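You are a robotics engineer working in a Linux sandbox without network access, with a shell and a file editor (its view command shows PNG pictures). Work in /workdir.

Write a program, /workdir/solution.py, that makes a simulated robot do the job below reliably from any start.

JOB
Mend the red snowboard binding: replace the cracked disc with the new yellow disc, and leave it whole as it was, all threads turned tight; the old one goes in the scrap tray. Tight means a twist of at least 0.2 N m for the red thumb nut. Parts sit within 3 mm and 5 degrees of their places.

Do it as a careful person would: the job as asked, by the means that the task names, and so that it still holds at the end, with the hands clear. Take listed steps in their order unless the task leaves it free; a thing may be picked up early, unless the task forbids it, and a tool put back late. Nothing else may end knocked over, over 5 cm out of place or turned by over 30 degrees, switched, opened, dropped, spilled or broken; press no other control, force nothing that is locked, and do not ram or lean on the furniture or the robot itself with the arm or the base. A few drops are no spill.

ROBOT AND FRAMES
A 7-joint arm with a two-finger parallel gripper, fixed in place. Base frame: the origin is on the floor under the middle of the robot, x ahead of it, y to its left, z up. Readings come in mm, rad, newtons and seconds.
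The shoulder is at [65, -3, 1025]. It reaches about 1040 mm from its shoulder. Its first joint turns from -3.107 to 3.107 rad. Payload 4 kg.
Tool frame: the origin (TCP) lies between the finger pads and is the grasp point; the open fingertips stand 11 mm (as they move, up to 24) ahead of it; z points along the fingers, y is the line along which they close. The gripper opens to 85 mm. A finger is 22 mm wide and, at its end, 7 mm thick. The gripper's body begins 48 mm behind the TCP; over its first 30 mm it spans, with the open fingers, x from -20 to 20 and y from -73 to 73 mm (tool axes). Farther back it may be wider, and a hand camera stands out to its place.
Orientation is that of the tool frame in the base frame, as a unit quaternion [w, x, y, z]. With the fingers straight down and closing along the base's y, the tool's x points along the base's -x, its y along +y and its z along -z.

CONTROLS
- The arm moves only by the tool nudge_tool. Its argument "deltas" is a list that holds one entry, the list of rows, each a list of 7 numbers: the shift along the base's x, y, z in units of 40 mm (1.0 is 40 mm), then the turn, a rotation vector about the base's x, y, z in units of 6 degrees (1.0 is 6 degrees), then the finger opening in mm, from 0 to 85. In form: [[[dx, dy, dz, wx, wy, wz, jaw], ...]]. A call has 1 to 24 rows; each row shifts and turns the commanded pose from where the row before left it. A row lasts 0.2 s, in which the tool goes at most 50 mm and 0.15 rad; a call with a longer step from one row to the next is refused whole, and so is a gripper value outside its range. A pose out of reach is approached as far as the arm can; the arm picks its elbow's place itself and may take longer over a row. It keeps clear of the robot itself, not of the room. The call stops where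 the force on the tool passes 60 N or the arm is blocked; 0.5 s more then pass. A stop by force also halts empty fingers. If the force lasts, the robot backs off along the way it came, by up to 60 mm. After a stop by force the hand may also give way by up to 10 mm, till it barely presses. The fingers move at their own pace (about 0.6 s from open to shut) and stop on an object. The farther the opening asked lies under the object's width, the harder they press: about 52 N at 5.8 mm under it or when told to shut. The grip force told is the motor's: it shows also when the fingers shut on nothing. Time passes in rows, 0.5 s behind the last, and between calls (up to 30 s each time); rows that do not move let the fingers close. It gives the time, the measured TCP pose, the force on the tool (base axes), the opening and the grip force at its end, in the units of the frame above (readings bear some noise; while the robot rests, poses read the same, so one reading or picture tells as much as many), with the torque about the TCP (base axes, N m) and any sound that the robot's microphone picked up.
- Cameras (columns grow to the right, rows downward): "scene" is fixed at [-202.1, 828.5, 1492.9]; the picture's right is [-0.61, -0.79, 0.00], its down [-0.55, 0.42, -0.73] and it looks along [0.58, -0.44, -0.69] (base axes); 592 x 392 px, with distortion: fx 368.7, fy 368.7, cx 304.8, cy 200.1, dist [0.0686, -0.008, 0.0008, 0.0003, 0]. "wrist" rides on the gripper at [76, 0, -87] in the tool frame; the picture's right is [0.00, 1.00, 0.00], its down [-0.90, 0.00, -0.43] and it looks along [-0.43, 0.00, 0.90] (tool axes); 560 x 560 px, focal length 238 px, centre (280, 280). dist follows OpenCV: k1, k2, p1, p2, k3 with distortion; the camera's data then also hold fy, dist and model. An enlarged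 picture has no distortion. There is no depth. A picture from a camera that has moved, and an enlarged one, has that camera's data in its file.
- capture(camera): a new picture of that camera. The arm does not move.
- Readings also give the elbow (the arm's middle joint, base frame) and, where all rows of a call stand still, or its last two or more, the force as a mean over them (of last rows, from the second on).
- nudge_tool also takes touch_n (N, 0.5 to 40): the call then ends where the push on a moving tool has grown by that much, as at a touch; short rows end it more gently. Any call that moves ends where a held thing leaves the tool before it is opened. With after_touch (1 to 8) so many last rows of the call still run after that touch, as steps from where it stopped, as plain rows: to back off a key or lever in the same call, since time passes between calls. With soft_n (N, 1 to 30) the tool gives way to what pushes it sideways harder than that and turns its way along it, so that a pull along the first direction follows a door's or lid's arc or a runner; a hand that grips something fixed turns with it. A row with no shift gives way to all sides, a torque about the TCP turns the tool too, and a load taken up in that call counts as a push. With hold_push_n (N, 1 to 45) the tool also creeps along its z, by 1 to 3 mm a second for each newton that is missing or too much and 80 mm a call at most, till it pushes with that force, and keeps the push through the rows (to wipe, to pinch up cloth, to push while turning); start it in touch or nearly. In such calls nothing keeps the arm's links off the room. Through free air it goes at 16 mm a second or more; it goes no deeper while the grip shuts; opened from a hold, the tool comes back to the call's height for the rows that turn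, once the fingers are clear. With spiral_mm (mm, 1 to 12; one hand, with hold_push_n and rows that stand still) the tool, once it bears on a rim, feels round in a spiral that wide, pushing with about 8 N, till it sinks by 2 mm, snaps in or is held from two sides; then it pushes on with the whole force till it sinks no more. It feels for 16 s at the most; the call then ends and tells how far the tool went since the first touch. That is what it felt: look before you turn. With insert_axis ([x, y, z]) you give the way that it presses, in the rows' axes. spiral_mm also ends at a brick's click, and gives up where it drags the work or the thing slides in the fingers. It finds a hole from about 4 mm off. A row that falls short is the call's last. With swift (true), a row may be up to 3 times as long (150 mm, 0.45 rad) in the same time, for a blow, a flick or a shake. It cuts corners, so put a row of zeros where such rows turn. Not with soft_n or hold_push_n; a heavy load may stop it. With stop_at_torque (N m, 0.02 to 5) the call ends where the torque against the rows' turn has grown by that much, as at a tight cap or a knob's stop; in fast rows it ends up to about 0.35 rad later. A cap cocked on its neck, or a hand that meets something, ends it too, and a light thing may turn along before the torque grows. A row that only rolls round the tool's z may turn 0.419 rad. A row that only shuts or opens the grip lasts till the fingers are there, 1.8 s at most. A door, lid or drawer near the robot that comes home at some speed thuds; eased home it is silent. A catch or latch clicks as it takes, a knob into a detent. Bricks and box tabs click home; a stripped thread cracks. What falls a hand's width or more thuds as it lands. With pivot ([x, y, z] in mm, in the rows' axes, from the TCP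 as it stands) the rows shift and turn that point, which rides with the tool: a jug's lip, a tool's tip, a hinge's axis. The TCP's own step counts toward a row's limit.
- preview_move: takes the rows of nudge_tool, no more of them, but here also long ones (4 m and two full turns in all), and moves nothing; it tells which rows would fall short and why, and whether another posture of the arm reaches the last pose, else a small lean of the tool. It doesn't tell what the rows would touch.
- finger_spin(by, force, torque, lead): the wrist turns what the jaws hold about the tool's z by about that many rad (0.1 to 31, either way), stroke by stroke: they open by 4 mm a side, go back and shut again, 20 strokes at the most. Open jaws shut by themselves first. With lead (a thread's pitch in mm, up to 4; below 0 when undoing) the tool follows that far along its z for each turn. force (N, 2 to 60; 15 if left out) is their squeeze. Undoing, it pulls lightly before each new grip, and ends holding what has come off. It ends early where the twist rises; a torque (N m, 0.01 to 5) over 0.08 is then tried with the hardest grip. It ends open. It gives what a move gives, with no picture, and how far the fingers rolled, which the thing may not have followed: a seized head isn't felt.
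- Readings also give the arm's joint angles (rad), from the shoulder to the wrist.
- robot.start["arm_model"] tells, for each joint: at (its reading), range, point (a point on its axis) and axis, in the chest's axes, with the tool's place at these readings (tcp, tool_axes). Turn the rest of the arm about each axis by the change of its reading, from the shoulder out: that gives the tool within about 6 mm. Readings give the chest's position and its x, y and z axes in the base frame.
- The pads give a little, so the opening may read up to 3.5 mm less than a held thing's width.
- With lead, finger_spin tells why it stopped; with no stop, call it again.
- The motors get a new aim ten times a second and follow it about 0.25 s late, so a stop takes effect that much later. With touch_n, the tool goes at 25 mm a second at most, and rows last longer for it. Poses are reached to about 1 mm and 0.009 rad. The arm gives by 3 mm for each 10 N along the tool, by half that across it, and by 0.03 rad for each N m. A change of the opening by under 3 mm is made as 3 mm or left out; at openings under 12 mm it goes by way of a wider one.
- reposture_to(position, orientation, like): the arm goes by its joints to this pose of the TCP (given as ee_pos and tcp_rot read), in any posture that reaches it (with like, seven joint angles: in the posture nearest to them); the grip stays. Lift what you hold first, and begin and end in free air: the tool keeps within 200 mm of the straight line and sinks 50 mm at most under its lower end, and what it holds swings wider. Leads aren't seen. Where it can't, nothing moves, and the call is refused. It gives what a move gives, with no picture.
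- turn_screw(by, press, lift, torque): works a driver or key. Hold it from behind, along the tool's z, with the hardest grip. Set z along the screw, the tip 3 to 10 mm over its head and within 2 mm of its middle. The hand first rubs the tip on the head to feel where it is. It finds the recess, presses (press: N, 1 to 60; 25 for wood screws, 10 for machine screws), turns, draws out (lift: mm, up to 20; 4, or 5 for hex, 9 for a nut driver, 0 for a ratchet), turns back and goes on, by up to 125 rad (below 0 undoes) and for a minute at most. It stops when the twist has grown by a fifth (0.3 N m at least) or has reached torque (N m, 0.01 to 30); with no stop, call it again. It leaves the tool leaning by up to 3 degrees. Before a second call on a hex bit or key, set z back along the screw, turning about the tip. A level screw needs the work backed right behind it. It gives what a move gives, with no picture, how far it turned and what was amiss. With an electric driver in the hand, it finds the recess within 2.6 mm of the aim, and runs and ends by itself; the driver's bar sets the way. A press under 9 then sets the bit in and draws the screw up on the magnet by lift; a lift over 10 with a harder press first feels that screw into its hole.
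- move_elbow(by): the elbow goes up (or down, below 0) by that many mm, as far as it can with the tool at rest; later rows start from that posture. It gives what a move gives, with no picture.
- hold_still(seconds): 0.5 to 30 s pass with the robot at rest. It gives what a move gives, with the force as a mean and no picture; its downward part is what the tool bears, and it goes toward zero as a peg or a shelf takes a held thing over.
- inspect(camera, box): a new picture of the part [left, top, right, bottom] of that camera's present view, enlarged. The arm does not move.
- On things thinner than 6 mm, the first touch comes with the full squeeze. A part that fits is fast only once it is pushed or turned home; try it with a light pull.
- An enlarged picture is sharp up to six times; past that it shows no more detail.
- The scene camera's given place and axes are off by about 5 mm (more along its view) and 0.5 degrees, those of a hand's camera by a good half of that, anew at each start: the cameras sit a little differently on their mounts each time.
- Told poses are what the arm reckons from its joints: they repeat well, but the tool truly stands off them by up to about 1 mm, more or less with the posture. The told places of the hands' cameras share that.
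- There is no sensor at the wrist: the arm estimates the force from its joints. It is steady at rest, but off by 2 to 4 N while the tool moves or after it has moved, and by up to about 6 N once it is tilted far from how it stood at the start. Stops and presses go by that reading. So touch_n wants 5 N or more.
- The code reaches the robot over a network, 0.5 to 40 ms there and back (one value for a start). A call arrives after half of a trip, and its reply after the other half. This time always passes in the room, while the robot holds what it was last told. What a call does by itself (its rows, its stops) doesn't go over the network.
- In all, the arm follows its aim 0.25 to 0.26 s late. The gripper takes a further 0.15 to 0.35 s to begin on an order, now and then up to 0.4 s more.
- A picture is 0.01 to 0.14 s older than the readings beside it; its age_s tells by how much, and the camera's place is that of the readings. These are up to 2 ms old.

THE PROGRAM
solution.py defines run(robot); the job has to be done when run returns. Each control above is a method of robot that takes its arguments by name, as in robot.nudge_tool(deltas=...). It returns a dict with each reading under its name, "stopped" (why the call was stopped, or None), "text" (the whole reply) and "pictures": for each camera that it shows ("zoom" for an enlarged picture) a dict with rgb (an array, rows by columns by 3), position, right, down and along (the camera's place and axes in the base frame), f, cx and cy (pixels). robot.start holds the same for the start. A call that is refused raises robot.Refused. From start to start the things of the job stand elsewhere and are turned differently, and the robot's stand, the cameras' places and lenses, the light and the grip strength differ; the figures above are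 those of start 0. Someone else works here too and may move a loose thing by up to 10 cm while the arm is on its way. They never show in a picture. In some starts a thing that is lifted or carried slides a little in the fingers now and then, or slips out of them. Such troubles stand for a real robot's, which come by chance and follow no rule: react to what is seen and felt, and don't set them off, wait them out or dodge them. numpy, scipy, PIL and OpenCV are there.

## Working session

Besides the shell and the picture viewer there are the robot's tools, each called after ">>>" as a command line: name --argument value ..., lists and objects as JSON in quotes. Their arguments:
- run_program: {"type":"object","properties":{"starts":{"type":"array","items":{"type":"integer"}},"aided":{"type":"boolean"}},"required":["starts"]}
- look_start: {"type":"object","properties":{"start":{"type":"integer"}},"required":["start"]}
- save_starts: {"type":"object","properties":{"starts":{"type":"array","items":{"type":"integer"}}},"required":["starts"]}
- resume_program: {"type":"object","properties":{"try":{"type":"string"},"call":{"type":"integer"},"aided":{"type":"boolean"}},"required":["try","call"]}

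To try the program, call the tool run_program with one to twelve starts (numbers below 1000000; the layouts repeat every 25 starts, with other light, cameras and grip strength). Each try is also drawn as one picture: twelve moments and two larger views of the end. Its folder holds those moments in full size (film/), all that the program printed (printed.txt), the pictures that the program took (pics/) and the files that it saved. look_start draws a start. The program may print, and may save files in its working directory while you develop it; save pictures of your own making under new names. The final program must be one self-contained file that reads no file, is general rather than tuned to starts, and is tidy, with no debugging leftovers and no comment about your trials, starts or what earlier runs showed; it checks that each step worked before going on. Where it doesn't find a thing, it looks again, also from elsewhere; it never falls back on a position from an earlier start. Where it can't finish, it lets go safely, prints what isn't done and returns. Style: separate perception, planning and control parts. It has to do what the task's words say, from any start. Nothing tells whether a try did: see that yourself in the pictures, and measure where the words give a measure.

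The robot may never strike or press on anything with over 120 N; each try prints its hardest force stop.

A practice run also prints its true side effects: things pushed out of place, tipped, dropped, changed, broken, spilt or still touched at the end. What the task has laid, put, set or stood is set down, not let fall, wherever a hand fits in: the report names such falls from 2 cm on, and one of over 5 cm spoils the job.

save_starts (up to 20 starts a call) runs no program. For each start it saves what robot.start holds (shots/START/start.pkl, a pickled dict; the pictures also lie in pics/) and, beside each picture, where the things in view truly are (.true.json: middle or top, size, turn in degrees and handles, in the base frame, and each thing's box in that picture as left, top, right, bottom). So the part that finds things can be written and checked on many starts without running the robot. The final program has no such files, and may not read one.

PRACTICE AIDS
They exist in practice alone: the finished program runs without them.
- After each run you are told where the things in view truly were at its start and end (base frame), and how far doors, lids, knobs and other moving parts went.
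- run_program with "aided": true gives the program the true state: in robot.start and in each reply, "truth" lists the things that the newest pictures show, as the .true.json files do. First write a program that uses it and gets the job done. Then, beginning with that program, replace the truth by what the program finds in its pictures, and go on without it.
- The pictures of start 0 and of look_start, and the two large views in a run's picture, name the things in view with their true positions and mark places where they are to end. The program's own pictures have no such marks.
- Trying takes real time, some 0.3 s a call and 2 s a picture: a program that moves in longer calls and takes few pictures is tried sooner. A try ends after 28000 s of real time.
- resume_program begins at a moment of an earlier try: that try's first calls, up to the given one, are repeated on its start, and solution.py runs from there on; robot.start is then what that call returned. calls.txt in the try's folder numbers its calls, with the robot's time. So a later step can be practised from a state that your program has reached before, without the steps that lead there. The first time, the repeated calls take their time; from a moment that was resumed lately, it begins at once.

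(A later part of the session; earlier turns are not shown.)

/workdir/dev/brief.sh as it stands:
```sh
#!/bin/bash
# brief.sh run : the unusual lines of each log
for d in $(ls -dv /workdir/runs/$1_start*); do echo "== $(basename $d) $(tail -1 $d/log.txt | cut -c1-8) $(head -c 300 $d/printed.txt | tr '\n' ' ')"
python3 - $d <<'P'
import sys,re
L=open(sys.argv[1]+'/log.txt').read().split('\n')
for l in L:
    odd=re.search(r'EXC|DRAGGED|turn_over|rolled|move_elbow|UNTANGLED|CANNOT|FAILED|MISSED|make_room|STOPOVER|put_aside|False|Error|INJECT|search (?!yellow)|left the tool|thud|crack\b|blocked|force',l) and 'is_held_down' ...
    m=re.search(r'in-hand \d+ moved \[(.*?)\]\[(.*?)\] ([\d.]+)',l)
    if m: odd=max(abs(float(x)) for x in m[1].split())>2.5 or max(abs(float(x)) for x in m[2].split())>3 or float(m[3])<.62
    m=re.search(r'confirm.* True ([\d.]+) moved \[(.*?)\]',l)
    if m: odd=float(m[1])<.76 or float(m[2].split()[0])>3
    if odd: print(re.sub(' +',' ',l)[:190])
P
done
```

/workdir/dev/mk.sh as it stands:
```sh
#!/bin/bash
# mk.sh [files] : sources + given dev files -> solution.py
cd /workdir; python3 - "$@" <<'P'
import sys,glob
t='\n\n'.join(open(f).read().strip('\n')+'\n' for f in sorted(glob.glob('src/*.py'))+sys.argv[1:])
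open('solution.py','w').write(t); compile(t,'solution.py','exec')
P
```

```bash
cd /workdir; grep -v -E 'move_elbow|fingers rolled' runs/037_start118/log.txt | cut -c1-200 | head -170
```

```text
[670] bring thumb nut
[673]   confirm thumb nut 001 False 0.0 moved [0. 0.] [  0. -185.  0.][0. 0. 0.] TRUTH-err [ -25.4 -185.   -17.4] dyaw 42.0 tilt 0.0/0
[673]   search thumb nut
[676]    spots 002 [[205.0, 4.0, -10.0], [-42.0, 111.0, -10.0], [41.0, 110.0, -10.0], [-112.0, -83.0, -10.0], [332.0, 80.0, -10.0], [42.0, -32.0, -10.0]]
[684]    sag 20 [ 110.   55.   28.  111.   56.   49. -151.] p=[-170.    4.   73.] l=[-53. -35.] f=-56 F=[ 3. -3.  1.] w=85.2
[685]    recognise 003 [-112.  -83.  -10.] [-95. -90.2 -5.6][ 0.  0. 104.] 0.0 3s
[685]    recognise 004 [-112.  -83.  -10.] [-97.7 -97.  -8.5][-25.9 68.2 23.9] 0.0 3s
[685]    recognise 005 [-112.  -83.  -10.] [ -95.2 -103.1  3.7][37.3 97.7 96.3] 0.25 3s
[720]    sag 24 [ 34.  60. -36.  48.  27.  75.  43.] p=[ 42.4 -40.2 105.2] l=[ 5. -3.] f=57 F=[-1. -1. -1.] w=85.2
[726]    recognise 006 [ 42. -40.  10.] [ 37.6 -59.2 -2.7][ 0.  0. 59.3] 0.0 2s
[726]    recognise 007 [ 42. -40.  10.] [ 40.9 -64.  26.5][-73.8 -37.7 -45.5] 0.65 5s
[726]    recognise 008 [ 42. -40.  10.] [ 40.3 -64.8 28.8][-81.7 -5.2 -7.3] 0.58 4s
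[769]    recognise 009 [205.   4. -10.] [204.7 -9.2  3.4][ -0.  0. -62.4] 0.26 5s
[769]    recognise 010 [205.   4. -10.] [197. -11.6  0.7][-26.3 62.2 -23.5] 0.27 6s
[769]    recognise 011 [205.   4. -10.] [198. -10.9 -2.3][13.4 65.2 29.3] 0.33 5s
[804]    recognise 012 [-39.  98.   5.] [-31.6 64.1 14.1][-0.  0. 27.4] 0.36 6s
[804]    recognise 013 [-39.  98.   5.] [-24.9 56.3 38.7][-53.4 27.2 31.7] 0.65 6s
[804]    recognise 014 [-39.  98.   5.] [-21.3 57.1 40.5][-59.8 31.2 44. ] 0.61 4s
[845]    recognise 015 [41. 97.  5.] [41. 66.5 14.6][ -0.   0. -119.9] 0.19 5s
[845]    recognise 016 [41. 97.  5.] [51. 59.9 26.6][-120.8 -28.4  95.6] 0.45 4s
[845]    recognise 017 [41. 97.  5.] [41.5 67.6 22.8][-32.4 81.2 -30.4] 0.13 4s
[880]    spots 018 [[68.0, -176.0, -10.0], [215.0, 3.0, -10.0], [-30.0, 110.0, -10.0], [-100.0, -84.0, -10.0], [-54.0, 200.0, -10.0], [55.0, 109.0, -10.0]]
[888]    recognise 019 [  62. -176.    5.] [ 80.2 -178.3 -13.6][ 0. 0. 32.] 0.0 3s
[888]    recognise 020 [  62. -176.    5.] [ 60.7 -182.5  22.5][-89.  75. -82.4] 0.0 2s
[888]    recognise 021 [  62. -176.    5.] [ 68.2 -182.8  23.4][ 8.8 -79.2 -26.9] 0.0 2s
[936]    recognise 022 [-99. -88.   5.] [ -99.5 -103.4  10.9][ 0.1  0.2 166.8] 0.2 6s
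[936]    recognise 023 [-99. -88.   5.] [ -98.4 -101.  20.8][-50.4 94.9 61.8] 0.31 6s
[936]    recognise 024 [-99. -88.   5.] [-95.2 -91.7 18.7][ 67.4  69.3 -103.6] 0.31 5s
[969]    sag 24 [ 48.  51. -36.  64.  25.  70.  41.] p=[-57.1 155.5 129.5] l=[ 5. -1.] f=77 F=[ 0. -3. -0.] w=85.2
[974]    recognise 025 [-57. 154.  34.] [-59.8 144.9 30.5][ 0. -0. 163.] 0.24 6s
[974]    recognise 026 [-57. 154.  34.] [-53.3 145.  34.3][ 71.6 -59.7 -80.5] 0.53 6s
[974]    recognise 027 [-57. 154.  34.] [-52.8 144.2 39.2][ 34.9 -78.5 -39. ] 0.52 5s
[1008]    spots 028 [[242.0, 236.0, -10.0], [289.0, 82.0, -10.0], [202.0, 3.0, -10.0], [11.0, -34.0, -10.0], [331.0, 55.0, -10.0]]
[1018]    recognise 029 [ 20. -42.  10.] [ 27.4 -57.2 22.6][ 0. -0. 52.3] 0.07 6s
[1018]    recognise 030 [ 20. -42.  10.] [ 31.3 -56.  26.7][ 35.7 -107.8 106.9] 0.71 6s
[1018]    recognise 031 [ 20. -42.  10.] [ 33.9 -66.6 26.7][-65.6 -79. -77.6] 0.71 4s
[1018]   found [ 31.5 -66.  26.5][-89.2 -1.2  0.5] TRUTH-err [  6.  -61.    4.2] dyaw 43.1 tilt 89.2/0
[1018]  take False cost 4 p=[ -20.2 -105.   166.9] l=[ 35. -21.] f=58 F=[ 1. -1. -2.] w=85.2 goal [-25.  0. 17.][ 0. 0. 30.]
[1018]  STOPOVER thumb nut [ 31.5 -66.  26.5][-89.2 -1.2  0.5] -> None 70s
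[1018]  make_room thumb nut
[1018]   bring strap
[1051]     confirm strap 032 True 0.76 moved [3.7 1.2] [ 102. -159.4 -16.8][-1.1 0.1 -0.3] TRUTH-err [-1.9  1.7 -0.1] dyaw -0.3 tilt 1.1/0
[1058]     feel 0.7 p=[  67.2 -157.2   72.7] l=[-1.  0.] f=90 F=[-1. -2.  1.] w=62.3
[1060]    take True cost 12 p=[  67.1 -157.4   73.4] l=[-1.  0.] f=90 F=[-1. -2.  0.] w=44.0 goal [ 34.8 135. -18.2][0. 0. 0.]
[1062]      in-hand 033 moved [ 0. -2.2 -2.6][-1.9 -0.4 -0.1] 0.95
[1062]       load [ 102.6 -159.9  -1.3][-1.5 -1.8 -0.2] TRUTH-err [-1.8  1.5  3.2] dyaw -0.1 tilt 2.3/2
[1068]      in-hand 034 moved [-0. 0. -0.][-0.2 -0. -0.1] 0.96
[1068]       load [ 34.8 135.2 13. ][-0.1 -0.  0.2] TRUTH-err [-2.1  1.5  2.7] dyaw 0.2 tilt 0.1/1
[1070]     feel 0.5 p=[  1.5 135.2  76.8] l=[0. 2.] f=90 F=[-0.  0.  2.] w=44.0
[1071]        ! stopped in row 4: F touch
[1071]     feel 10.9 p=[  1.8 135.9  74.1] l=[0. 2.] f=90 F=[-1.  0.  0.] w=44.0
[1072]        ! stopped in row 3: F touch
[1072]     feel 10.7 p=[  1.7 135.6  73.9] l=[0. 2.] f=90 F=[-0.  1.  1.] w=44.0
[1073]      in-hand 035 moved [ 0.2 -0.  0.2][ 0.1 -1. -0.1] 0.92
[1073]       load [ 34.6 133.9 -13.7][-1.3 0.  0.3] TRUTH-err [-2.2  1.3  3. ] dyaw 0.3 tilt 1.3/1
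[1074]     feel 0.4 p=[  1.7 135.2  77.3] l=[1. 2.] f=90 F=[ 0. -2. -2.] w=44.0
[1075]        ! stopped in row 3: F touch
[1075]     feel 10.9 p=[  1.7 134.7  74.4] l=[1. 2.] f=90 F=[ 2.  0. -1.] w=43.7
[1076]        ! stopped in row 3: F touch
[1076]     feel 10.6 p=[  1.8 135.3  74.1] l=[2. 2.] f=90 F=[1. 1. 0.] w=43.7
[1077]      in-hand 036 moved [-0.1 -0. -0.1][ 0.2 -1.3 -0.2] 0.91
[1077]       load [ 34.6 133.9 -13.6][-1.  0.1 0.3] TRUTH-err [-2.2  1.   3.2] dyaw 0.3 tilt 1.0/1
[1078]     feel 0.8 p=[  1.9 134.6  78. ] l=[3. 2.] f=89 F=[ 1. -0. -0.] w=43.7
[1080]        ! stopped in row 3: F touch
[1080]     feel 10.9 p=[  1.7 134.6  74.3] l=[3. 2.] f=89 F=[-0. -0. -0.] w=43.7
[1081]        ! stopped in row 3: F touch
[1081]     feel 10.5 p=[  1.8 135.1  73.9] l=[2. 2.] f=89 F=[-1. -1. -0.] w=43.7
[1081]      in-hand 037 moved [-0.6 0. -1.6][ 0.3 0.1 -0. ] 0.9
[1081]       load [ 33.3 133.6 -12.3][-0.2 0.4 -0.2] TRUTH-err [-1.8  1.7  4.5] dyaw -0.2 tilt 0.4/0
[1084]     let go p=[  2.4 132.3 119.3] l=[2. 2.] f=90 F=[ 0. -0. -2.] w=62.3
[1085]     confirm strap 038 True 0.88 moved [1.  0.6] [ 33.2 134.2 -13.2][0.3 0.2 0.1] TRUTH-err [-2.   1.6  3.6] dyaw 0.1 tilt 0.4/0
[1085]  STOPOVER thumb nut [ 31.5 -66.  26.5][-89.2 -1.2  0.5] -> None 91s
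[1085]  make_room thumb nut
[1085]  drag thumb nut
[1119]   confirm thumb nut 039 False 0.6 moved [4.9 1.2] [ 35.4 -63.2 26.5][-89.  -0.3 -0.5] 
[1119]   search thumb nut
[1122]    spots 040 [[60.0, -183.0, -10.0], [260.0, 223.0, -10.0], [-52.0, -56.0, -10.0], [35.0, 87.0, -10.0], [206.0, -5.0, -10.0], [329.0, 31.0, -10.0]]
[1131]    recognise 041 [  60. -178.    5.] [ 63. -177.2  2.8][-0.  0.2 36.4] 0.96 7s
[1131]    recognise 042 [  60. -178.    5.] [ 60.6 -176.6  4. ][  5.3  1.1 -167.5] 0.95 6s
[1131]    recognise 043 [  60. -178.    5.] [ 60.6 -176.5  4. ][ 3.8 -2.1 -66.4] 0.95 6s
[1131]   found [ 63. -177.2  2.8][-0.1 0.2 0.4] TRUTH-err [1.5 1.7 2.4] dyaw 11.4 tilt 0.2/0
[1170]   feel 1.7 p=[  63.  -176.2   33.9] l=[-0.  0.] f=-15 F=[-1.  1.  4.] w=0.0
[1173]   confirm thumb nut 044 True 0.94 moved [2.1 2.8] [ 61.3 -176.4  3.7][-0.1 0. -2.4] TRUTH-err [-0.1  2.5  3.3] dyaw 10.6 tilt 0.1/0
[1173]  DRAGGED [ 61.3 -176.4  3.7][-0.1 0. -0.4] TRUTH-err [-0.1  2.5  3.3] dyaw 10.6 tilt 0.1/0
[1176]   confirm thumb nut 045 True 0.97 moved [2.2 4.6] [ 63.4 -176.5  4.6][-0.1 -0.  4.2] TRUTH-err [1.9 2.4 4.2] dyaw 11.2 tilt 0.1/0
[1184]   feel 0.5 p=[  63.7 -176.6   30.4] l=[-0.  0.] f=-10 F=[0. 2. 2.] w=34.1
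[1187]  take True cost 4 p=[  63.8 -176.6   30.6] l=[-0.  0.] f=-10 F=[0. 2. 2.] w=23.6 goal [-25.  0. 17.][ 0. 0. 30.]
[1188]    in-hand 046 moved [-0. -1.8 0.5][ 0.1 -1.2 0.9] 0.94
[1188]     load [ 62.6 -174.5  15.7][ 0.2 1.1 -0.6] TRUTH-err [2.  2.3 3.3] dyaw 9.4 tilt 1.1/0
[1196]     in-hand 047 moved [ 0.2 -0.7 -0.2][-1.7 -0.5 1. ] 0.94
[1196]      load [-24.4  0.9 34.1][ -0.9 -2.4 174.8] TRUTH-err [-2.5 -1.3  3.7] dyaw 7.8 tilt 1.7/1
[1198]    feel 1.7 p=[-25.8   1.6  53.6] l=[-1.  2.] f=168 F=[-2. -1. -1.] w=23.6
[1203]     in-hand 048 moved [ 0.6 -0.2 0.3][-1. -1.8 1.4] 0.92
[1203]      load [-26.1 -0.9 27. ][ -2.4 -0.9 174.9] TRUTH-err [-1.4 -1.6  3.6] dyaw 6.9 tilt 1.7/0
[1204]    feel 1.9 p=[-25.4   1.7  53.5] l=[-2.  4.] f=169 F=[-7. -5.  1.] w=23.6
[1210]     in-hand 049 moved [ 0.4 -0.3 -0.2][-1. -1.1 0.8] 0.93
[1210]      load [-26.3 -0.8 27.1][ -1.7 -0.9 175.3] TRUTH-err [-1.7 -1.5  3.7] dyaw 6.3 tilt 1.3/0
[1211]    feel 1.5 p=[-24.7   2.2  53.6] l=[-3.  5.] f=170 F=[-12.  -7.  -2.] w=23.6
[1217]     in-hand 050 moved [ 0.5 -0.2 0.1][-0.7 -1.  1.6] 0.91
[1217]      load [-26.3 -0.8 27.2][ -1.  -0.5 174.5] TRUTH-err [-1.6 -1.5  3.8] dyaw 4.5 tilt 0.8/0
[1218]    feel 1.2 p=[-23.7   2.3  53.6] l=[-3.  6.] f=171 F=[-16.  -9.  -1.] w=23.9
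[1222]      ! stopped in row 1: the held thing left the tool
[1222]   EXC in start_thread Slipped() p=[-13.5  11.   61.5] l=[-3.  4.] f=172 F=[ 0. -1.  0.] w=0.0
[1225]  let go p=[-10.5  12.9 106.5] l=[-3.  4.] f=172 F=[-1. -2. -2.] w=34.1
[1225]  search thumb nut
[1232]   spots 051 [[-32.0, 2.0, -10.0], [266.0, 212.0, -10.0], [208.0, -9.0, -10.0], [329.0, 1.0, -10.0], [-55.0, 79.0, -10.0], [-77.0, 5.0, -10.0]]
[1240]   recognise 052 [-28.   3.  22.] [-26.2  2.5 27.9][  0.   0. -133.7] 0.75 5s
[1240]   recognise 053 [-28.   3.  22.] [-28.4  3.7 29.5][10.7 32.8 -9. ] 0.77 6s
[1240]   recognise 054 [-28.   3.  22.] [-28.  3.9 29.6][20.8 24.2 22.8] 0.73 4s
[1240]  found [-26.2  2.5 27.9][ -0.  -0. 176.3] TRUTH-err [-1.5  1.8  4.5] dyaw 29.3 tilt 0.0/0
[1274]   confirm thumb nut 055 True 0.95 moved [2.7 0.3] [-23.6  2.8 27.9][ -0.1 -0. 175.9] TRUTH-err [1.2 2.1 4.5] dyaw 28.9 tilt 0.1/0
[1282]   feel 0.4 p=[-23.4   2.5  53.9] l=[-0. -0.] f=6 F=[-1.  1.  1.] w=34.4
[1284]  take True cost 0 p=[-23.3   0.9  54. ] l=[-0. -0.] f=6 F=[-0. -2.  0.] w=23.6 goal [-25.  0. 17.][ 0.  0. 180.]
[1286]    ! stopped in row 4: the held thing left the tool
[1289]  let go p=[-24.1   4.8 101.4] l=[ 0. -0.] f=56 F=[ 0. -1. -1.] w=34.1
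[1289]  search thumb nut
[1292]   spots 056 [[-31.0, 3.0, -10.0], [267.0, 211.0, -10.0], [208.0, -9.0, -10.0], [329.0, 2.0, -10.0]]
[1301]   recognise 057 [-27.   3.  22.] [-26.3  2.7 28.2][ 0.  -0. -82.5] 0.76 6s
[1301]   recognise 058 [-27.   3.  22.] [-28.5  3.8 29.4][ -34.7  30.2 -140.3] 0.76 6s
[1301]   recognise 059 [-27.   3.  22.] [-27.5  4.1 29.6][ 4.6 33.8 -47. ] 0.71 4s
[1301]  found [-26.3  2.7 28.2][-0. -0. 55.5] TRUTH-err [-1.5  2.   4.8] dyaw -1.5 tilt 0.0/0
[1334]   confirm thumb nut 060 True 0.94 moved [2.9 2.6] [-23.4  2.9 28.1][-0. -0.1 58.1] TRUTH-err [1.4 2.2 4.7] dyaw -0.9 tilt 0.1/0
[1343]   feel 0.6 p=[-23.4   2.8  53.6] l=[ 0. -0.] f=6 F=[ 0. -0.  1.] w=34.4
[1345]  take True cost 0 p=[-23.3   1.1  53.9] l=[-0. -0.] f=6 F=[ 1. -2.  0.] w=23.9 goal [-25.  0. 17.][ 0. 0. 60.]
[1348]    ! stopped in row 6: the held thing left the tool
[1350]  let go p=[-23.2   3.3 102.5] l=[-0. -0.] f=103 F=[-0. -2.  1.] w=34.1
[1350]  search thumb nut
[1354]   spots 061 [[-31.0, 3.0, -10.0], [267.0, 212.0, -10.0], [208.0, -8.0, -10.0], [330.0, 3.0, -10.0], [-76.0, 4.0, -10.0], [-72.0, 176.0, -10.0]]
[1363]   recognise 062 [-28.   3.  22.] [-26.2  2.6 28.4][ -0.1 -0. 135.7] 0.76 6s
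[1363]   recognise 063 [-28.   3.  22.] [-28.4  3.6 29.5][ 44.2 -3.4 136. ] 0.77 9s
[1363]   recognise 064 [-28.   3.  22.] [-27.9  3.7 29.5][ 3.4 32.9 -42.8] 0.74 5s
[1363]  found [-26.2  2.6 28.4][ -0.  -0. 103.7] TRUTH-err [-1.4  1.8  5. ] dyaw 44.7 tilt 0.1/0
[1396]   confirm thumb nut 065 True 0.94 moved [3. 1.] [-23.3  2.8 28.1][ -0.1 -0. 102.7] TRUTH-err [1.5 2.1 4.7] dyaw -44.3 tilt 0.1/0
[1403]   feel 0.9 p=[-22.8   2.5  53.6] l=[-0.  0.] f=5 F=[ 1. -1.  1.] w=34.4
[1405]  take True cost 1 p=[-22.8   1.   53.7] l=[-0. -0.] f=5 F=[-1. -2.  0.] w=23.6 goal [-25.  0. 17.][ 0.  0. 120.]
[1407]    ! stopped in row 5: the held thing left the tool
[1410]  let go p=[-22.7   3.  101.4] l=[0. 0.] f=78 F=[-0. -2. -2.] w=34.1
[1410]  search thumb nut
[1413]   spots 066 [[-31.0, 2.0, -10.0], [266.0, 211.0, -10.0], [209.0, -9.0, -10.0], [330.0, 4.0, -10.0]]
[1422]   recognise 067 [-27.   3.  22.] [-26.  2.7 28.8][-0. -0. 49.1] 0.78 6s
[1422]   recognise 068 [-27.   3.  22.] [-27.8  4.1 30. ][ 38.9 -4.1 125.5] 0.74 7s
[1422]   recognise 069 [-27.   3.  22.] [-28.  3.9 29.9][17.7 27.5 10.5] 0.74 5s
[1422]  found [-26.  2.7 28.8][-0. -0. 79.1] TRUTH-err [-1.2  2.   5.4] dyaw 20.1 tilt 0.0/0
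[1455]   confirm thumb nut 070 True 0.95 moved [2.7 2.5] [-23.4  3.1 28.3][-0. -0.1 81.6] TRUTH-err [1.4 2.4 4.9] dyaw 20.6 tilt 0.1/0
[1464]   feel 0.8 p=[-23.6   2.5  53.9] l=[ 0. -0.] f=10 F=[-0. -2.  2.] w=33.5
[1469]   let go p=[-23.6   2.8  99.6] l=[ 1. -0.] f=10 F=[ 1.  0. -1.] w=34.1
[1469]   MISSED thumb nut 24 0.0
[1469]   search thumb nut
[1477]    spots 071 [[-31.0, 3.0, -10.0], [267.0, 211.0, -10.0], [208.0, -9.0, -10.0], [329.0, 2.0, -10.0]]
[1486]    recognise 072 [-27.   3.  22.] [-26.1  2.8 28.3][-0. -0.1 49.6] 0.76 10s
[1486]    recognise 073 [-27.   3.  22.] [-28.4  3.6 29.1][ 47.1 -8.4 149.7] 0.77 12s
[1486]    recognise 074 [-27.   3.  22.] [-27.6  3.9 29.3][ 43.1 -24.4 172.2] 0.72 5s
[1486]   found [-26.1  2.8 28.3][-0. -0.1 79.6] TRUTH-err [-1.3  2.1  4.9] dyaw 20.6 tilt 0.1/0
[1486]  take False cost 0 p=[-25.6   5.  117.4] l=[ 4. -3.] f=62 F=[-1. -1. -0.] w=85.2 goal [-25.  0. 17.][ 0. 0. 90.]
[1519]   confirm thumb nut 075 True 0.95 moved [3.8 8.2] [-22.4  2.  28. ][-0.1 -0.1 71.4] TRUTH-err [2.4 1.3 4.6] dyaw 20.4 tilt 0.1/0
[1527]   feel 0.5 p=[-22.2   2.3  53.8] l=[ 0. -0.] f=-21 F=[ 1. -2.  2.] w=33.5
[1529]  take True cost 13 p=[-23.3   0.2  53.6] l=[-0. -0.] f=-21 F=[-1. -2.  4.] w=24.8 goal [-25.  0. 17.][ 0.  0. 120.]
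[1531]    ! stopped in row 5: the held thing left the tool
[1534]  let go p=[-22.3   3.2 102. ] l=[0. 0.] f=58 F=[ 1.  0. -2.] w=34.1
[1534]  search thumb nut
[1537]   spots 076 [[-31.0, 2.0, -10.0], [266.0, 212.0, -10.0], [208.0, -8.0, -10.0], [331.0, 2.0, -10.0]]
[1546]   recognise 077 [-27.   3.  22.] [-26.2  2.7 28.7][ 0.  -0. -69.7] 0.75 5s
[1546]   recognise 078 [-27.   3.  22.] [-28.7  3.3 29.2][ -47.9  19.6 -165.3] 0.79 7s
[1546]   recognise 079 [-27.   3.  22.] [-27.9  3.8 29.6][ 8.  32.1 -30.4] 0.71 5s
[1546]  found [-28.7  3.3 29.2][27. 24.2 57.2] TRUTH-err [-1.2  1.7  5. ] dyaw 2.2 tilt 34.7/0
[1546]  STOPOVER thumb nut [-28.7  3.3 29.2][27. 24.2 57.2] -> ('[ 65. -160.  0.][ 0. 0. 60.]', '[-6.  7.2 28.5][151.2 -70.5 32.1]', 55) 21s
[1579]   confirm thumb nut 080 True 0.95 moved [4.7 1.4] [-24.3  2.  29.9][26.8 24.5 58.5] TRUTH-err [3.3 0.5 5.6] dyaw 1.9 tilt 34.7/0
[1588]   feel 0.9 p=[-17.2  -4.4  58.8] l=[14.  9.] f=5 F=[-1. -1. -0.] w=34.1
[1592]   let go p=[-11.  -15.5 102.6] l=[14.  9.] f=5 F=[-2. -0. -1.] w=34.1
[1592]   MISSED thumb nut 24 0.0
```

```bash
cd /workdir; dev/mk.sh; cp solution.py bak/solution_038_clean.py; dev/mk.sh dev/dbg.py; rm -rf bak/src_038; cp -r src bak/src_038
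```

```text
(no output)
```

>>> run_program --starts '[212,213,214,215,216,217,218,219,220,221,222,223]'

```text
start 212: the program ran to its end; ended at 966 s after 674 calls; force stops 0; side effects: none; picture: runs/038_start212/film.png
truly, at the start (base frame, mm): red baseplate middle [416.0, 459.0, 788.0], turned -45.0 degrees; yellow disc middle [202.0, 873.0, 748.0], turned -110.0 degrees; red-striped footbed middle [417.0, 459.0, 792.0], turned -45.0 degrees; red highback middle [462.0, 504.0, 849.0], turned -45.0 degrees; red strap middle [389.0, 431.0, 829.0], turned -45.0 degrees; cracked disc middle [414.0, 456.0, 781.0], turned -45.0 degrees; bind scrap top [78.0, 686.0, 744.0], turned -45.0 degrees
truly, at the end (base frame, mm): red baseplate middle [416.0, 459.0, 788.0], turned -45.0 degrees; yellow disc middle [414.0, 456.0, 781.0], turned -45.0 degrees; red-striped footbed middle [417.0, 459.0, 792.0], turned -45.0 degrees; red highback middle [462.0, 504.0, 849.0], turned -45.0 degrees; red strap middle [389.0, 431.0, 829.0], turned -45.0 degrees; cracked disc middle [78.0, 685.0, 752.0], turned -14.0 degrees; bind scrap top [78.0, 686.0, 744.0], turned -45.0 degrees; blue strap middle [615.0, 205.0, 829.0], turned -45.0 degrees; leaflet middle [525.0, 754.0, 873.0], turned -55.0 degrees; blue highback middle [688.0, 278.0, 849.0], turned -45.0 degrees; blue-striped footbed middle [643.0, 233.0, 792.0], turned -45.0 degrees; blue baseplate middle [643.0, 233.0, 788.0], turned -45.0 degrees; green disc middle [640.0, 230.0, 781.0], turned -45.0 degrees
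The binding is mended and the cracked disc lies in the scrap tray.
real 3122 cpu 59

start 213: the program ran to its end; ended at 953 s after 661 calls; force stops 0; side effects: none; picture: runs/038_start213/film.png
truly, at the start (base frame, mm): red baseplate middle [381.0, 424.0, 788.0], turned -45.0 degrees; yellow disc middle [197.0, 830.0, 748.0], turned 25.0 degrees; red-striped footbed middle [381.0, 424.0, 792.0], turned -45.0 degrees; red highback middle [426.0, 469.0, 849.0], turned -45.0 degrees; red strap middle [353.0, 396.0, 829.0], turned -45.0 degrees; cracked disc middle [378.0, 421.0, 781.0], turned -45.0 degrees; bind scrap top [42.0, 651.0, 744.0], turned -45.0 degrees; scrap tray middle [42.0, 651.0, 752.0], turned -45.0 degrees
truly, at the end (base frame, mm): red baseplate middle [381.0, 424.0, 788.0], turned -45.0 degrees; yellow disc middle [378.0, 421.0, 781.0], turned 135.0 degrees; red-striped footbed middle [381.0, 424.0, 792.0], turned -45.0 degrees; red highback middle [426.0, 469.0, 849.0], turned -45.0 degrees; red strap middle [353.0, 396.0, 829.0], turned -45.0 degrees; cracked disc middle [40.0, 652.0, 752.0], turned 15.0 degrees; bind scrap top [42.0, 651.0, 744.0], turned -45.0 degrees; blue strap middle [580.0, 170.0, 829.0], turned -45.0 degrees; blue highback middle [653.0, 243.0, 849.0], turned -45.0 degrees; blue-striped footbed middle [608.0, 198.0, 792.0], turned -45.0 degrees; leaflet middle [515.0, 724.0, 873.0], turned -40.0 degrees; blue baseplate middle [607.0, 197.0, 788.0], turned -45.0 degrees; green disc middle [605.0, 195.0, 781.0], turned -45.0 degrees
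The binding is mended and the cracked disc lies in the scrap tray.
real 3053 cpu 60

start 214: the program ran to its end; ended at 1075 s after 693 calls; force stops 0; side effects: none; picture: runs/038_start214/film.png
truly, at the start (base frame, mm): red baseplate middle [452.0, 424.0, 788.0], turned -45.0 degrees; yellow disc middle [316.0, 808.0, 748.0], turned 97.0 degrees; red-striped footbed middle [452.0, 424.0, 792.0], turned -45.0 degrees; red highback middle [497.0, 469.0, 849.0], turned -45.0 degrees; red strap middle [424.0, 396.0, 829.0], turned -45.0 degrees; cracked disc middle [449.0, 421.0, 781.0], turned -45.0 degrees; bind scrap top [113.0, 651.0, 744.0], turned -45.0 degrees
truly, at the end (base frame, mm): red baseplate middle [452.0, 424.0, 788.0], turned -45.0 degrees; yellow disc middle [449.0, 420.0, 781.0], turned 134.0 degrees; red-striped footbed middle [452.0, 424.0, 792.0], turned -45.0 degrees; red highback middle [497.0, 469.0, 849.0], turned -45.0 degrees; red strap middle [424.0, 396.0, 829.0], turned -45.0 degrees; cracked disc middle [114.0, 651.0, 752.0], turned -15.0 degrees; bind scrap top [113.0, 651.0, 744.0], turned -45.0 degrees; blue strap middle [651.0, 170.0, 829.0], turned -45.0 degrees; blue highback middle [723.0, 243.0, 849.0], turned -45.0 degrees; blue-striped footbed middle [678.0, 198.0, 792.0], turned -45.0 degrees; blue baseplate middle [678.0, 197.0, 788.0], turned -45.0 degrees; green disc middle [675.0, 194.0, 781.0], turned -45.0 degrees; leaflet middle [643.0, 783.0, 873.0], turned -41.0 degrees
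The binding is mended and the cracked disc lies in the scrap tray.
real 3476 cpu 69

start 215: the program ran to its end; ended at 954 s after 654 calls; force stops 0; side effects: none; picture: runs/038_start215/film.png
truly, at the start (base frame, mm): red baseplate middle [416.0, 388.0, 788.0], turned -45.0 degrees; yellow disc middle [170.0, 725.0, 748.0], turned 151.0 degrees; red-striped footbed middle [417.0, 389.0, 792.0], turned -45.0 degrees; red highback middle [462.0, 434.0, 849.0], turned -45.0 degrees; red strap middle [389.0, 361.0, 829.0], turned -45.0 degrees; cracked disc middle [414.0, 385.0, 781.0], turned -45.0 degrees; bind scrap top [78.0, 615.0, 744.0], turned -45.0 degrees
truly, at the end (base frame, mm): red baseplate middle [416.0, 388.0, 788.0], turned -45.0 degrees; yellow disc middle [413.0, 386.0, 781.0], turned 135.0 degrees; red-striped footbed middle [417.0, 389.0, 792.0], turned -45.0 degrees; red highback middle [462.0, 434.0, 849.0], turned -45.0 degrees; red strap middle [389.0, 361.0, 829.0], turned -45.0 degrees; cracked disc middle [77.0, 616.0, 752.0], turned -15.0 degrees; bind scrap top [78.0, 615.0, 744.0], turned -45.0 degrees; blue strap middle [615.0, 134.0, 829.0], turned -45.0 degrees; blue highback middle [688.0, 207.0, 849.0], turned -45.0 degrees; blue-striped footbed middle [643.0, 162.0, 792.0], turned -45.0 degrees; leaflet middle [582.0, 666.0, 873.0], turned -41.0 degrees; blue baseplate middle [643.0, 162.0, 788.0], turned -45.0 degrees; green disc middle [640.0, 159.0, 781.0], turned -45.0 degrees; scrap tray middle [78.0, 615.0, 752.0], turned -45.0 degrees
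The binding is mended and the cracked disc lies in the scrap tray.
real 3041 cpu 68

start 216: the program ran to its end; ended at 1133 s after 789 calls; force stops 0; side effects: none; picture: runs/038_start216/film.png
truly, at the start (base frame, mm): red baseplate middle [452.0, 282.0, 788.0], turned -45.0 degrees; yellow disc middle [281.0, 598.0, 748.0], turned 140.0 degrees; red-striped footbed middle [452.0, 283.0, 792.0], turned -45.0 degrees; red highback middle [497.0, 328.0, 849.0], turned -45.0 degrees; red strap middle [424.0, 255.0, 829.0], turned -45.0 degrees; cracked disc middle [449.0, 279.0, 781.0], turned -45.0 degrees; bind scrap top [113.0, 509.0, 744.0], turned -45.0 degrees
truly, at the end (base frame, mm): red baseplate middle [452.0, 282.0, 788.0], turned -45.0 degrees; yellow disc middle [448.0, 279.0, 781.0], turned 135.0 degrees; red-striped footbed middle [452.0, 283.0, 792.0], turned -45.0 degrees; red highback middle [497.0, 327.0, 849.0], turned -45.0 degrees; red strap middle [424.0, 255.0, 829.0], turned -45.0 degrees; cracked disc middle [112.0, 509.0, 752.0], turned -15.0 degrees; bind scrap top [113.0, 509.0, 744.0], turned -45.0 degrees; blue strap middle [651.0, 28.0, 829.0], turned -45.0 degrees; blue highback middle [723.0, 101.0, 849.0], turned -45.0 degrees; leaflet middle [668.0, 524.0, 873.0], turned -34.0 degrees; blue-striped footbed middle [678.0, 56.0, 792.0], turned -45.0 degrees; blue baseplate middle [678.0, 56.0, 788.0], turned -45.0 degrees; green disc middle [675.0, 53.0, 781.0], turned -45.0 degrees; scrap tray middle [113.0, 509.0, 752.0], turned -45.0 degrees
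The binding is mended and the cracked disc lies in the scrap tray.
real 3648 cpu 190

start 217: the program ran to its end; ended at 1054 s after 745 calls; force stops 0; side effects: none; picture: runs/038_start217/film.png
truly, at the start (base frame, mm): red baseplate middle [452.0, 494.0, 788.0], turned -45.0 degrees; yellow disc middle [292.0, 778.0, 748.0], turned -64.0 degrees; red-striped footbed middle [452.0, 495.0, 792.0], turned -45.0 degrees; red highback middle [497.0, 540.0, 849.0], turned -45.0 degrees; red strap middle [424.0, 467.0, 829.0], turned -45.0 degrees; cracked disc middle [449.0, 492.0, 781.0], turned -45.0 degrees; bind scrap top [113.0, 721.0, 744.0], turned -45.0 degrees; scrap tray middle [113.0, 721.0, 752.0], turned -45.0 degrees
truly, at the end (base frame, mm): red baseplate middle [452.0, 494.0, 788.0], turned -45.0 degrees; yellow disc middle [449.0, 492.0, 781.0], turned -45.0 degrees; red-striped footbed middle [452.0, 495.0, 792.0], turned -45.0 degrees; red highback middle [497.0, 540.0, 849.0], turned -45.0 degrees; red strap middle [424.0, 467.0, 829.0], turned -45.0 degrees; cracked disc middle [112.0, 722.0, 752.0], turned -15.0 degrees; bind scrap top [113.0, 721.0, 744.0], turned -45.0 degrees; blue strap middle [650.0, 241.0, 829.0], turned -45.0 degrees; blue highback middle [723.0, 314.0, 849.0], turned -45.0 degrees; blue-striped footbed middle [678.0, 268.0, 792.0], turned -45.0 degrees; blue baseplate middle [678.0, 268.0, 788.0], turned -45.0 degrees; green disc middle [675.0, 265.0, 781.0], turned -45.0 degrees; leaflet middle [570.0, 831.0, 873.0], turned -45.0 degrees
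The binding is mended and the cracked disc lies in the scrap tray.
real 3470 cpu 68

start 218: the program ran to its end; ended at 1036 s after 709 calls; force stops 0; side effects: none; picture: runs/038_start218/film.png
truly, at the start (base frame, mm): red baseplate middle [452.0, 494.0, 788.0], turned -45.0 degrees; yellow disc middle [264.0, 777.0, 748.0], turned 70.0 degrees; red-striped footbed middle [452.0, 495.0, 792.0], turned -45.0 degrees; red highback middle [497.0, 540.0, 849.0], turned -45.0 degrees; red strap middle [424.0, 467.0, 829.0], turned -45.0 degrees; cracked disc middle [449.0, 491.0, 781.0], turned -45.0 degrees; bind scrap top [113.0, 721.0, 744.0], turned -45.0 degrees
truly, at the end (base frame, mm): red baseplate middle [452.0, 494.0, 788.0], turned -45.0 degrees; yellow disc middle [449.0, 491.0, 781.0], turned 135.0 degrees; red-striped footbed middle [452.0, 495.0, 792.0], turned -45.0 degrees; red highback middle [497.0, 540.0, 849.0], turned -45.0 degrees; red strap middle [424.0, 467.0, 829.0], turned -45.0 degrees; cracked disc middle [115.0, 722.0, 752.0], turned -15.0 degrees; bind scrap top [113.0, 721.0, 744.0], turned -45.0 degrees; leaflet middle [612.0, 724.0, 873.0], turned -51.0 degrees; blue strap middle [651.0, 240.0, 829.0], turned -45.0 degrees; blue highback middle [723.0, 313.0, 849.0], turned -45.0 degrees; blue-striped footbed middle [678.0, 268.0, 792.0], turned -45.0 degrees; blue baseplate middle [678.0, 268.0, 788.0], turned -45.0 degrees; green disc middle [675.0, 265.0, 781.0], turned -45.0 degrees
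The binding is mended and the cracked disc lies in the scrap tray.
real 3271 cpu 65

start 219: the program ran to its end; ended at 1041 s after 755 calls; force stops 0; side effects: none; picture: runs/038_start219/film.png
truly, at the start (base frame, mm): red baseplate middle [487.0, 318.0, 788.0], turned -45.0 degrees; yellow disc middle [357.0, 615.0, 748.0], turned -159.0 degrees; red-striped footbed middle [487.0, 318.0, 792.0], turned -45.0 degrees; red highback middle [532.0, 363.0, 849.0], turned -45.0 degrees; red strap middle [460.0, 290.0, 829.0], turned -45.0 degrees; cracked disc middle [484.0, 315.0, 781.0], turned -45.0 degrees; bind scrap top [215.0, 694.0, 744.0], turned -145.0 degrees; blue strap middle [686.0, 64.0, 829.0], turned -45.0 degrees
truly, at the end (base frame, mm): red baseplate middle [487.0, 317.0, 788.0], turned -45.0 degrees; yellow disc middle [484.0, 314.0, 781.0], turned 135.0 degrees; red-striped footbed middle [487.0, 318.0, 792.0], turned -45.0 degrees; red highback middle [532.0, 363.0, 849.0], turned -45.0 degrees; red strap middle [460.0, 290.0, 829.0], turned -45.0 degrees; blue strap middle [686.0, 64.0, 829.0], turned -45.0 degrees; blue highback middle [759.0, 137.0, 849.0], turned -45.0 degrees; blue-striped footbed middle [714.0, 92.0, 792.0], turned -45.0 degrees; blue baseplate middle [713.0, 91.0, 788.0], turned -45.0 degrees; green disc middle [711.0, 89.0, 781.0], turned -45.0 degrees; leaflet middle [720.0, 617.0, 873.0], turned -35.0 degrees
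The binding is mended and the cracked disc lies in the scrap tray.
real 3275 cpu 66

start 220: the program ran to its end; ended at 1393 s after 951 calls; force stops 0; side effects: none; picture: runs/038_start220/film.png
truly, at the start (base frame, mm): red baseplate middle [523.0, 353.0, 788.0], turned -45.0 degrees; yellow disc middle [297.0, 764.0, 748.0], turned -9.0 degrees; red-striped footbed middle [523.0, 353.0, 792.0], turned -45.0 degrees; red highback middle [568.0, 398.0, 849.0], turned -45.0 degrees; red strap middle [495.0, 325.0, 829.0], turned -45.0 degrees; cracked disc middle [520.0, 350.0, 781.0], turned -45.0 degrees; bind scrap top [184.0, 580.0, 744.0], turned -45.0 degrees; scrap tray middle [184.0, 580.0, 752.0], turned -45.0 degrees
truly, at the end (base frame, mm): red baseplate middle [523.0, 353.0, 788.0], turned -45.0 degrees; yellow disc middle [520.0, 350.0, 781.0], turned -45.0 degrees; red-striped footbed middle [523.0, 353.0, 792.0], turned -45.0 degrees; red highback middle [568.0, 398.0, 849.0], turned -45.0 degrees; red strap middle [495.0, 325.0, 829.0], turned -45.0 degrees; cracked disc middle [184.0, 578.0, 752.0], turned -15.0 degrees; bind scrap top [184.0, 580.0, 744.0], turned -45.0 degrees; blue strap middle [721.0, 99.0, 829.0], turned -45.0 degrees; blue highback middle [794.0, 172.0, 849.0], turned -45.0 degrees; blue-striped footbed middle [749.0, 127.0, 792.0], turned -45.0 degrees; blue baseplate middle [749.0, 127.0, 788.0], turned -45.0 degrees; green disc middle [746.0, 124.0, 781.0], turned -45.0 degrees; leaflet middle [648.0, 679.0, 873.0], turned -61.0 degrees; scrap tray middle [184.0, 580.0, 752.0], turned -45.0 degrees
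The binding is mended and the cracked disc lies in the scrap tray.
real 4613 cpu 213

start 221: the program ran to its end; ended at 934 s after 668 calls; force stops 0; side effects: none; picture: runs/038_start221/film.png
truly, at the start (base frame, mm): red baseplate middle [519.0, 80.0, 788.0], turned -90.0 degrees; yellow disc middle [596.0, 450.0, 748.0], turned -34.0 degrees; red-striped footbed middle [520.0, 80.0, 792.0], turned -90.0 degrees; red highback middle [583.0, 80.0, 849.0], turned -90.0 degrees; red strap middle [480.0, 80.0, 829.0], turned -90.0 degrees; cracked disc middle [515.0, 80.0, 781.0], turned -90.0 degrees; bind scrap top [440.0, 480.0, 744.0], turned -90.0 degrees; scrap tray middle [440.0, 480.0, 752.0], turned -90.0 degrees
truly, at the end (base frame, mm): red baseplate middle [519.0, 80.0, 788.0], turned -90.0 degrees; yellow disc middle [514.0, 80.0, 781.0], turned -90.0 degrees; red-striped footbed middle [519.0, 80.0, 792.0], turned -90.0 degrees; red highback middle [583.0, 80.0, 849.0], turned -90.0 degrees; red strap middle [480.0, 80.0, 829.0], turned -90.0 degrees; cracked disc middle [441.0, 480.0, 752.0], turned -30.0 degrees; bind scrap top [440.0, 480.0, 744.0], turned -90.0 degrees; blue strap middle [480.0, -240.0, 829.0], turned -90.0 degrees; blue highback middle [583.0, -240.0, 849.0], turned -90.0 degrees; blue-striped footbed middle [519.0, -240.0, 792.0], turned -90.0 degrees; blue baseplate middle [519.0, -240.0, 788.0], turned -90.0 degrees; green disc middle [515.0, -240.0, 781.0], turned -90.0 degrees; leaflet middle [842.0, 124.0, 873.0], turned -70.0 degrees
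The binding is mended and the cracked disc lies in the scrap tray.
real 2994 cpu 63

start 222: the program ran to its end; ended at 1016 s after 680 calls; force stops 0; side effects: none; picture: runs/038_start222/film.png
truly, at the start (base frame, mm): red baseplate middle [452.0, 494.0, 788.0], turned -45.0 degrees; yellow disc middle [310.0, 798.0, 748.0], turned 91.0 degrees; red-striped footbed middle [452.0, 495.0, 792.0], turned -45.0 degrees; red highback middle [497.0, 540.0, 849.0], turned -45.0 degrees; red strap middle [424.0, 467.0, 829.0], turned -45.0 degrees; cracked disc middle [449.0, 491.0, 781.0], turned -45.0 degrees; bind scrap top [113.0, 721.0, 744.0], turned -45.0 degrees; blue strap middle [651.0, 240.0, 829.0], turned -45.0 degrees; blue-striped footbed middle [678.0, 268.0, 792.0], turned -45.0 degrees; green disc middle [675.0, 265.0, 781.0], turned -45.0 degrees; blue baseplate middle [678.0, 268.0, 788.0], turned -45.0 degrees; blue highback middle [723.0, 313.0, 849.0], turned -45.0 degrees
truly, at the end (base frame, mm): red baseplate middle [452.0, 494.0, 788.0], turned -45.0 degrees; yellow disc middle [450.0, 491.0, 781.0], turned 134.0 degrees; red-striped footbed middle [452.0, 495.0, 792.0], turned -45.0 degrees; red highback middle [497.0, 540.0, 849.0], turned -45.0 degrees; red strap middle [424.0, 467.0, 829.0], turned -45.0 degrees; cracked disc middle [114.0, 720.0, 752.0], turned -15.0 degrees; bind scrap top [113.0, 721.0, 744.0], turned -45.0 degrees; blue strap middle [651.0, 240.0, 829.0], turned -45.0 degrees; blue highback middle [723.0, 313.0, 849.0], turned -45.0 degrees; blue-striped footbed middle [678.0, 268.0, 792.0], turned -45.0 degrees; blue baseplate middle [678.0, 268.0, 788.0], turned -45.0 degrees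; green disc middle [675.0, 265.0, 781.0], turned -45.0 degrees; leaflet middle [598.0, 886.0, 873.0], turned -51.0 degrees
The binding is mended and the cracked disc lies in the scrap tray.
real 3274 cpu 61

start 223: the program ran to its end; ended at 1179 s after 439 calls; force stops 0; side effects: none; picture: runs/038_start223/film.png
truly, at the start (base frame, mm): red baseplate middle [346.0, 388.0, 788.0], turned -45.0 degrees; yellow disc middle [165.0, 695.0, 748.0], turned -133.0 degrees; red-striped footbed middle [346.0, 389.0, 792.0], turned -45.0 degrees; red highback middle [391.0, 434.0, 849.0], turned -45.0 degrees; red strap middle [318.0, 361.0, 829.0], turned -45.0 degrees; cracked disc middle [343.0, 385.0, 781.0], turned -45.0 degrees; bind scrap top [7.0, 615.0, 744.0], turned -45.0 degrees; blue strap middle [544.0, 134.0, 829.0], turned -45.0 degrees; blue highback middle [617.0, 207.0, 849.0], turned -45.0 degrees; blue-striped footbed middle [572.0, 162.0, 792.0], turned -45.0 degrees; green disc middle [569.0, 159.0, 781.0], turned -45.0 degrees; blue baseplate middle [572.0, 162.0, 788.0], turned -45.0 degrees
truly, at the end (base frame, mm): red baseplate middle [346.0, 388.0, 788.0], turned -45.0 degrees; yellow disc middle [165.0, 695.0, 748.0], turned -133.0 degrees; red-striped footbed middle [346.0, 389.0, 792.0], turned -45.0 degrees; red highback middle [426.0, 293.0, 800.0], turned -81.0 degrees; red strap middle [231.0, 480.0, 788.0], turned 31.0 degrees; cracked disc middle [343.0, 385.0, 781.0], turned -45.0 degrees; bind scrap top [7.0, 615.0, 744.0], turned -45.0 degrees; blue strap middle [544.0, 134.0, 829.0], turned -45.0 degrees; blue highback middle [617.0, 207.0, 849.0], turned -45.0 degrees; blue-striped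 footbed middle [572.0, 162.0, 792.0], turned -45.0 degrees; blue baseplate middle [572.0, 162.0, 788.0], turned -45.0 degrees; green disc middle [569.0, 159.0, 781.0], turned -45.0 degrees
Stopped: the strap is nowhere to be found. Not done: take off the highback; take off the footbed; note how the baseplate lies; take off a thumb nut; take off a thumb nut; put the cracked disc in the scrap tray; keep the baseplate in its place; fit the yellow disc; keep the baseplate straight; tighten a thumb nut; tighten a thumb nut; see how the baseplate lies; click the footbed home; click the highback home; click the strap home; check the mended binding.
real 3969 cpu 1340
```

```bash
cd /workdir; dev/brief.sh 038 | grep -v -E 'move_elbow|fingers rolled' | cut -c1-200 | head -150
```

```text
== 038_start212 [966] co The binding is mended and the cracked disc lies in the scrap tray. real 3122 cpu 59 
== 038_start213 [953] co The binding is mended and the cracked disc lies in the scrap tray. real 3053 cpu 60 
== 038_start214 [1075] c The binding is mended and the cracked disc lies in the scrap tray. real 3476 cpu 69 
[489] in-hand 043 moved [-2.6 -0.1 1.2][ 0.1 2.8 -0.8] 0.96
[880] confirm footbed 058 False 0.14 moved [0.9 0.5] [ -0.4 134.9 -4.6][ 0. -0.2 0.6] 
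[880] search footbed
[892] take False cost 3 p=[-58.2 149.3 170.2] l=[-3. -4.] f=-34 F=[-0. -1. 1.] w=84.7 goal [ 0.1 -0.3 0.2][-0.1 -0. -0.1]
== 038_start215 [954] co The binding is mended and the cracked disc lies in the scrap tray. real 3041 cpu 68 
[633] confirm thumb nut 051 False 0.0 moved [0. 0.] [ 1. -185.8 0.5][-0. -0. -0.6] 
[633] search thumb nut
[644] take False cost 4 p=[ 30.4 -122.7 135.7] l=[ 4. -4.] f=44 F=[-0. 0. 1.] w=85.3 goal [-25. 0. 17.][ 0. 0. 30.]
[668] in-hand 055 moved [ 0.2 -0.1 -5.7][-0. -5.6 0.2] 0.71
[679] in-hand 056 moved [0.9 0.3 5. ][ 0. 6.9 -0.7] 0.95
== 038_start216 [1133] c The binding is mended and the cracked disc lies in the scrap tray. real 3648 cpu 190 
[118] in-hand 016 moved [ 1.7 -0. 3.5][ 1.5 2.2 -2.7] 0.93
[652] MISSED thumb nut 24 0.0
[652] search thumb nut
[706] take False cost 4 p=[133.8 -99.5 156.1] l=[-7. 10.] f=32 F=[-0. 0. -1.] w=85.1 goal [-25. 0. 17.][ 0. 0. 30.]
[706] STOPOVER thumb nut [ 68.9 -144.8 0.1][ 0.2 -0.3 0.3] -> None 64s
[706] make_room thumb nut
[925] STOPOVER footbed [ 0.5 135.7 -4.6][ 0.1 -0. -0. ] -> None 0s
[925] make_room footbed
== 038_start217 [1054] c The binding is mended and the cracked disc lies in the scrap tray. real 3470 cpu 68 
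[468] STOPOVER yellow disc [ 91.4 313.5 -32.4][ 0.1 0. -18.5] -> None 4s
[468] make_room yellow disc
[492] DRAGGED [101.9 330.9 -31.7][ 0. 0.1 -18.7] 
== 038_start218 [1036] c The binding is mended and the cracked disc lies in the scrap tray. real 3271 cpu 65 
[457] STOPOVER yellow disc [ 71. 332.4 -32.2][ -0.4 0. -65.2] -> None 4s
[457] make_room yellow disc
[482] DRAGGED [101.2 332.7 -32. ][ -0.4 -0. -65.1] 
== 038_start219 [1042] c The binding is mended and the cracked disc lies in the scrap tray. real 3275 cpu 66 
[20] UNTANGLED [ 14. 16. -1. 76. 1. 26. 160.] p=[ 85.5 -271.6 501.6] l=[-30. -54.] f=130 F=[ 1. -0. 1.] w=85.1
[448] in-hand 036 moved [-0.1 -0. 2.8][-0.1 0.1 -0. ] 0.94
== 038_start220 [1393] c The binding is mended and the cracked disc lies in the scrap tray. real 4613 cpu 213 
[412] ! stopped in row 5: the held thing left the tool
[412] EXC in lift Slipped() p=[-25.4 -0.1 66.9] l=[ 0. -0.] f=152 F=[ 2. 1. -1.] w=0.0
[415] search thumb nut
[487] ! stopped in row 7: the held thing left the tool
[487] EXC in travel Slipped() p=[-20.9 -32. 95.8] l=[0. 0.] f=125 F=[2. 1. 1.] w=0.0
[490] search thumb nut
[504] STOPOVER thumb nut [ -7.3 -49.8 18.5][ -0.2 -0.2 125.1] -> ('[-10.1 135.4 29.2][ 0. 0. 120.]', '[ 0. 0. 26.1][ 90. -155.9 -0. ]', 4) 29s
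[930] start_thread FAILED
[959] start_thread FAILED
[993] start_thread FAILED
[993] turn_over
[1068] screw_on FAILED
== 038_start221 [934] co The binding is mended and the cracked disc lies in the scrap tray. real 2994 cpu 63 
== 038_start222 [1016] c The binding is mended and the cracked disc lies in the scrap tray. real 3274 cpu 61 
== 038_start223 [1178]   Stopped: the strap is nowhere to be found. Not done: take off the highback; take off the footbed; note how the baseplate lies; take off a thumb nut; take off a thumb nut; put 
[86] in-hand 011 moved [-0.3 0. 3.4][ 0.4 0.3 -0.2] 0.96
[114] ! stopped in row 9: the held thing left the tool
[114] EXC in travel Slipped() p=[ -5.2 -135.6 174.2] l=[24. -4.] f=62 F=[ 2. 0. -1.] w=0.0
[116] search highback
[129] STOPOVER highback [-80.2 -74.3 84.2][ 28.3 76.5 -27.3] -> ('[-12.9 -35.3 83.2][ 68.2 56.7 -75.8]', '[ 27. -62.5 42.6][161.8 0. 78.9]', 2) 13s
[129] make_room highback
[165] confirm strap 020 False 0.0 moved [4.1 7. ] [ 102.3 -167.2 -18.1][ 0.1 0.1 -7.2] 
[165] search strap
[323] UNTANGLED [28. 16. -0. 77. 0. 26. -0.] p=[ 198.6 -275.2 497.8] l=[-18. -59.] f=-17 F=[-4. -2. -1.] w=85.0
[442] take False cost 8 p=[165.2 23.6 121.8] l=[-54. -35.] f=-57 F=[-1. -2. 1.] w=85.0 goal [ 17.4 104.8 -18.2][ 0. 0. -60.]
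[442] STOPOVER strap [ 337.1 -144.3 4.6][ 7.7 -76.2 11.5] -> ('[ 14.5 189. 39.2][ 47.4 -65.9 61.7]', '[-15.3 59.2 55.8][-142.8 -7.7 96.3]', 10) 9s
[477] confirm strap 046 False 0.43 moved [0.7 0.5] [ 337.3 -144.9 4.4][ 7.9 -76.5 11.1] 
[477] search strap
[728] UNTANGLED [28. 16. -1. 76. -0. 26. 1.] p=[ 198.8 -276.4 498.1] l=[-18. -59.] f=-17 F=[-3. -1. -1.] w=85.0
[835] in-hand 075 moved [-5.2 0.3 1. ][-3.8 6.1 0.7] 0.56
[850] in-hand 076 moved [-1.5 -0.4 2.5][-0.9 -0.8 -0.8] 0.57
[862] in-hand 077 moved [-5. 0.2 7.7][-3. -2.4 -2.2] 0.58
[873] in-hand 078 moved [-1. 3. 8.5][-3.5 0.9 0.5] 0.66
[885] in-hand 079 moved [3.2 0.2 1.5][-0.6 -0.2 1.5] 0.81
[889] confirm strap 080 False 0.32 moved [21.2 4.8] [ 2.4 210.3 39.3][ 50.5 -64.5 65.7] 
[893] confirm strap 081 False 0.55 moved [19.8 3.3] [ 3.6 208.3 38.1][ 49.5 -64.2 64.3] 
[893] search strap
[1160] UNTANGLED [28. 16. 0. 76. -1. 26. 1.] p=[ 199.2 -276.6 498.5] l=[-18. -59.] f=-17 F=[-4. -2. -1.] w=85.0
[1178] make_room strap
[1178] EXC in search Trouble('the strap is nowhere to be found') p=[ -6.8 -394.3 248.3] l=[-12. -17.] f=-35 F=[-2. 2. -1.] w=85.0
```

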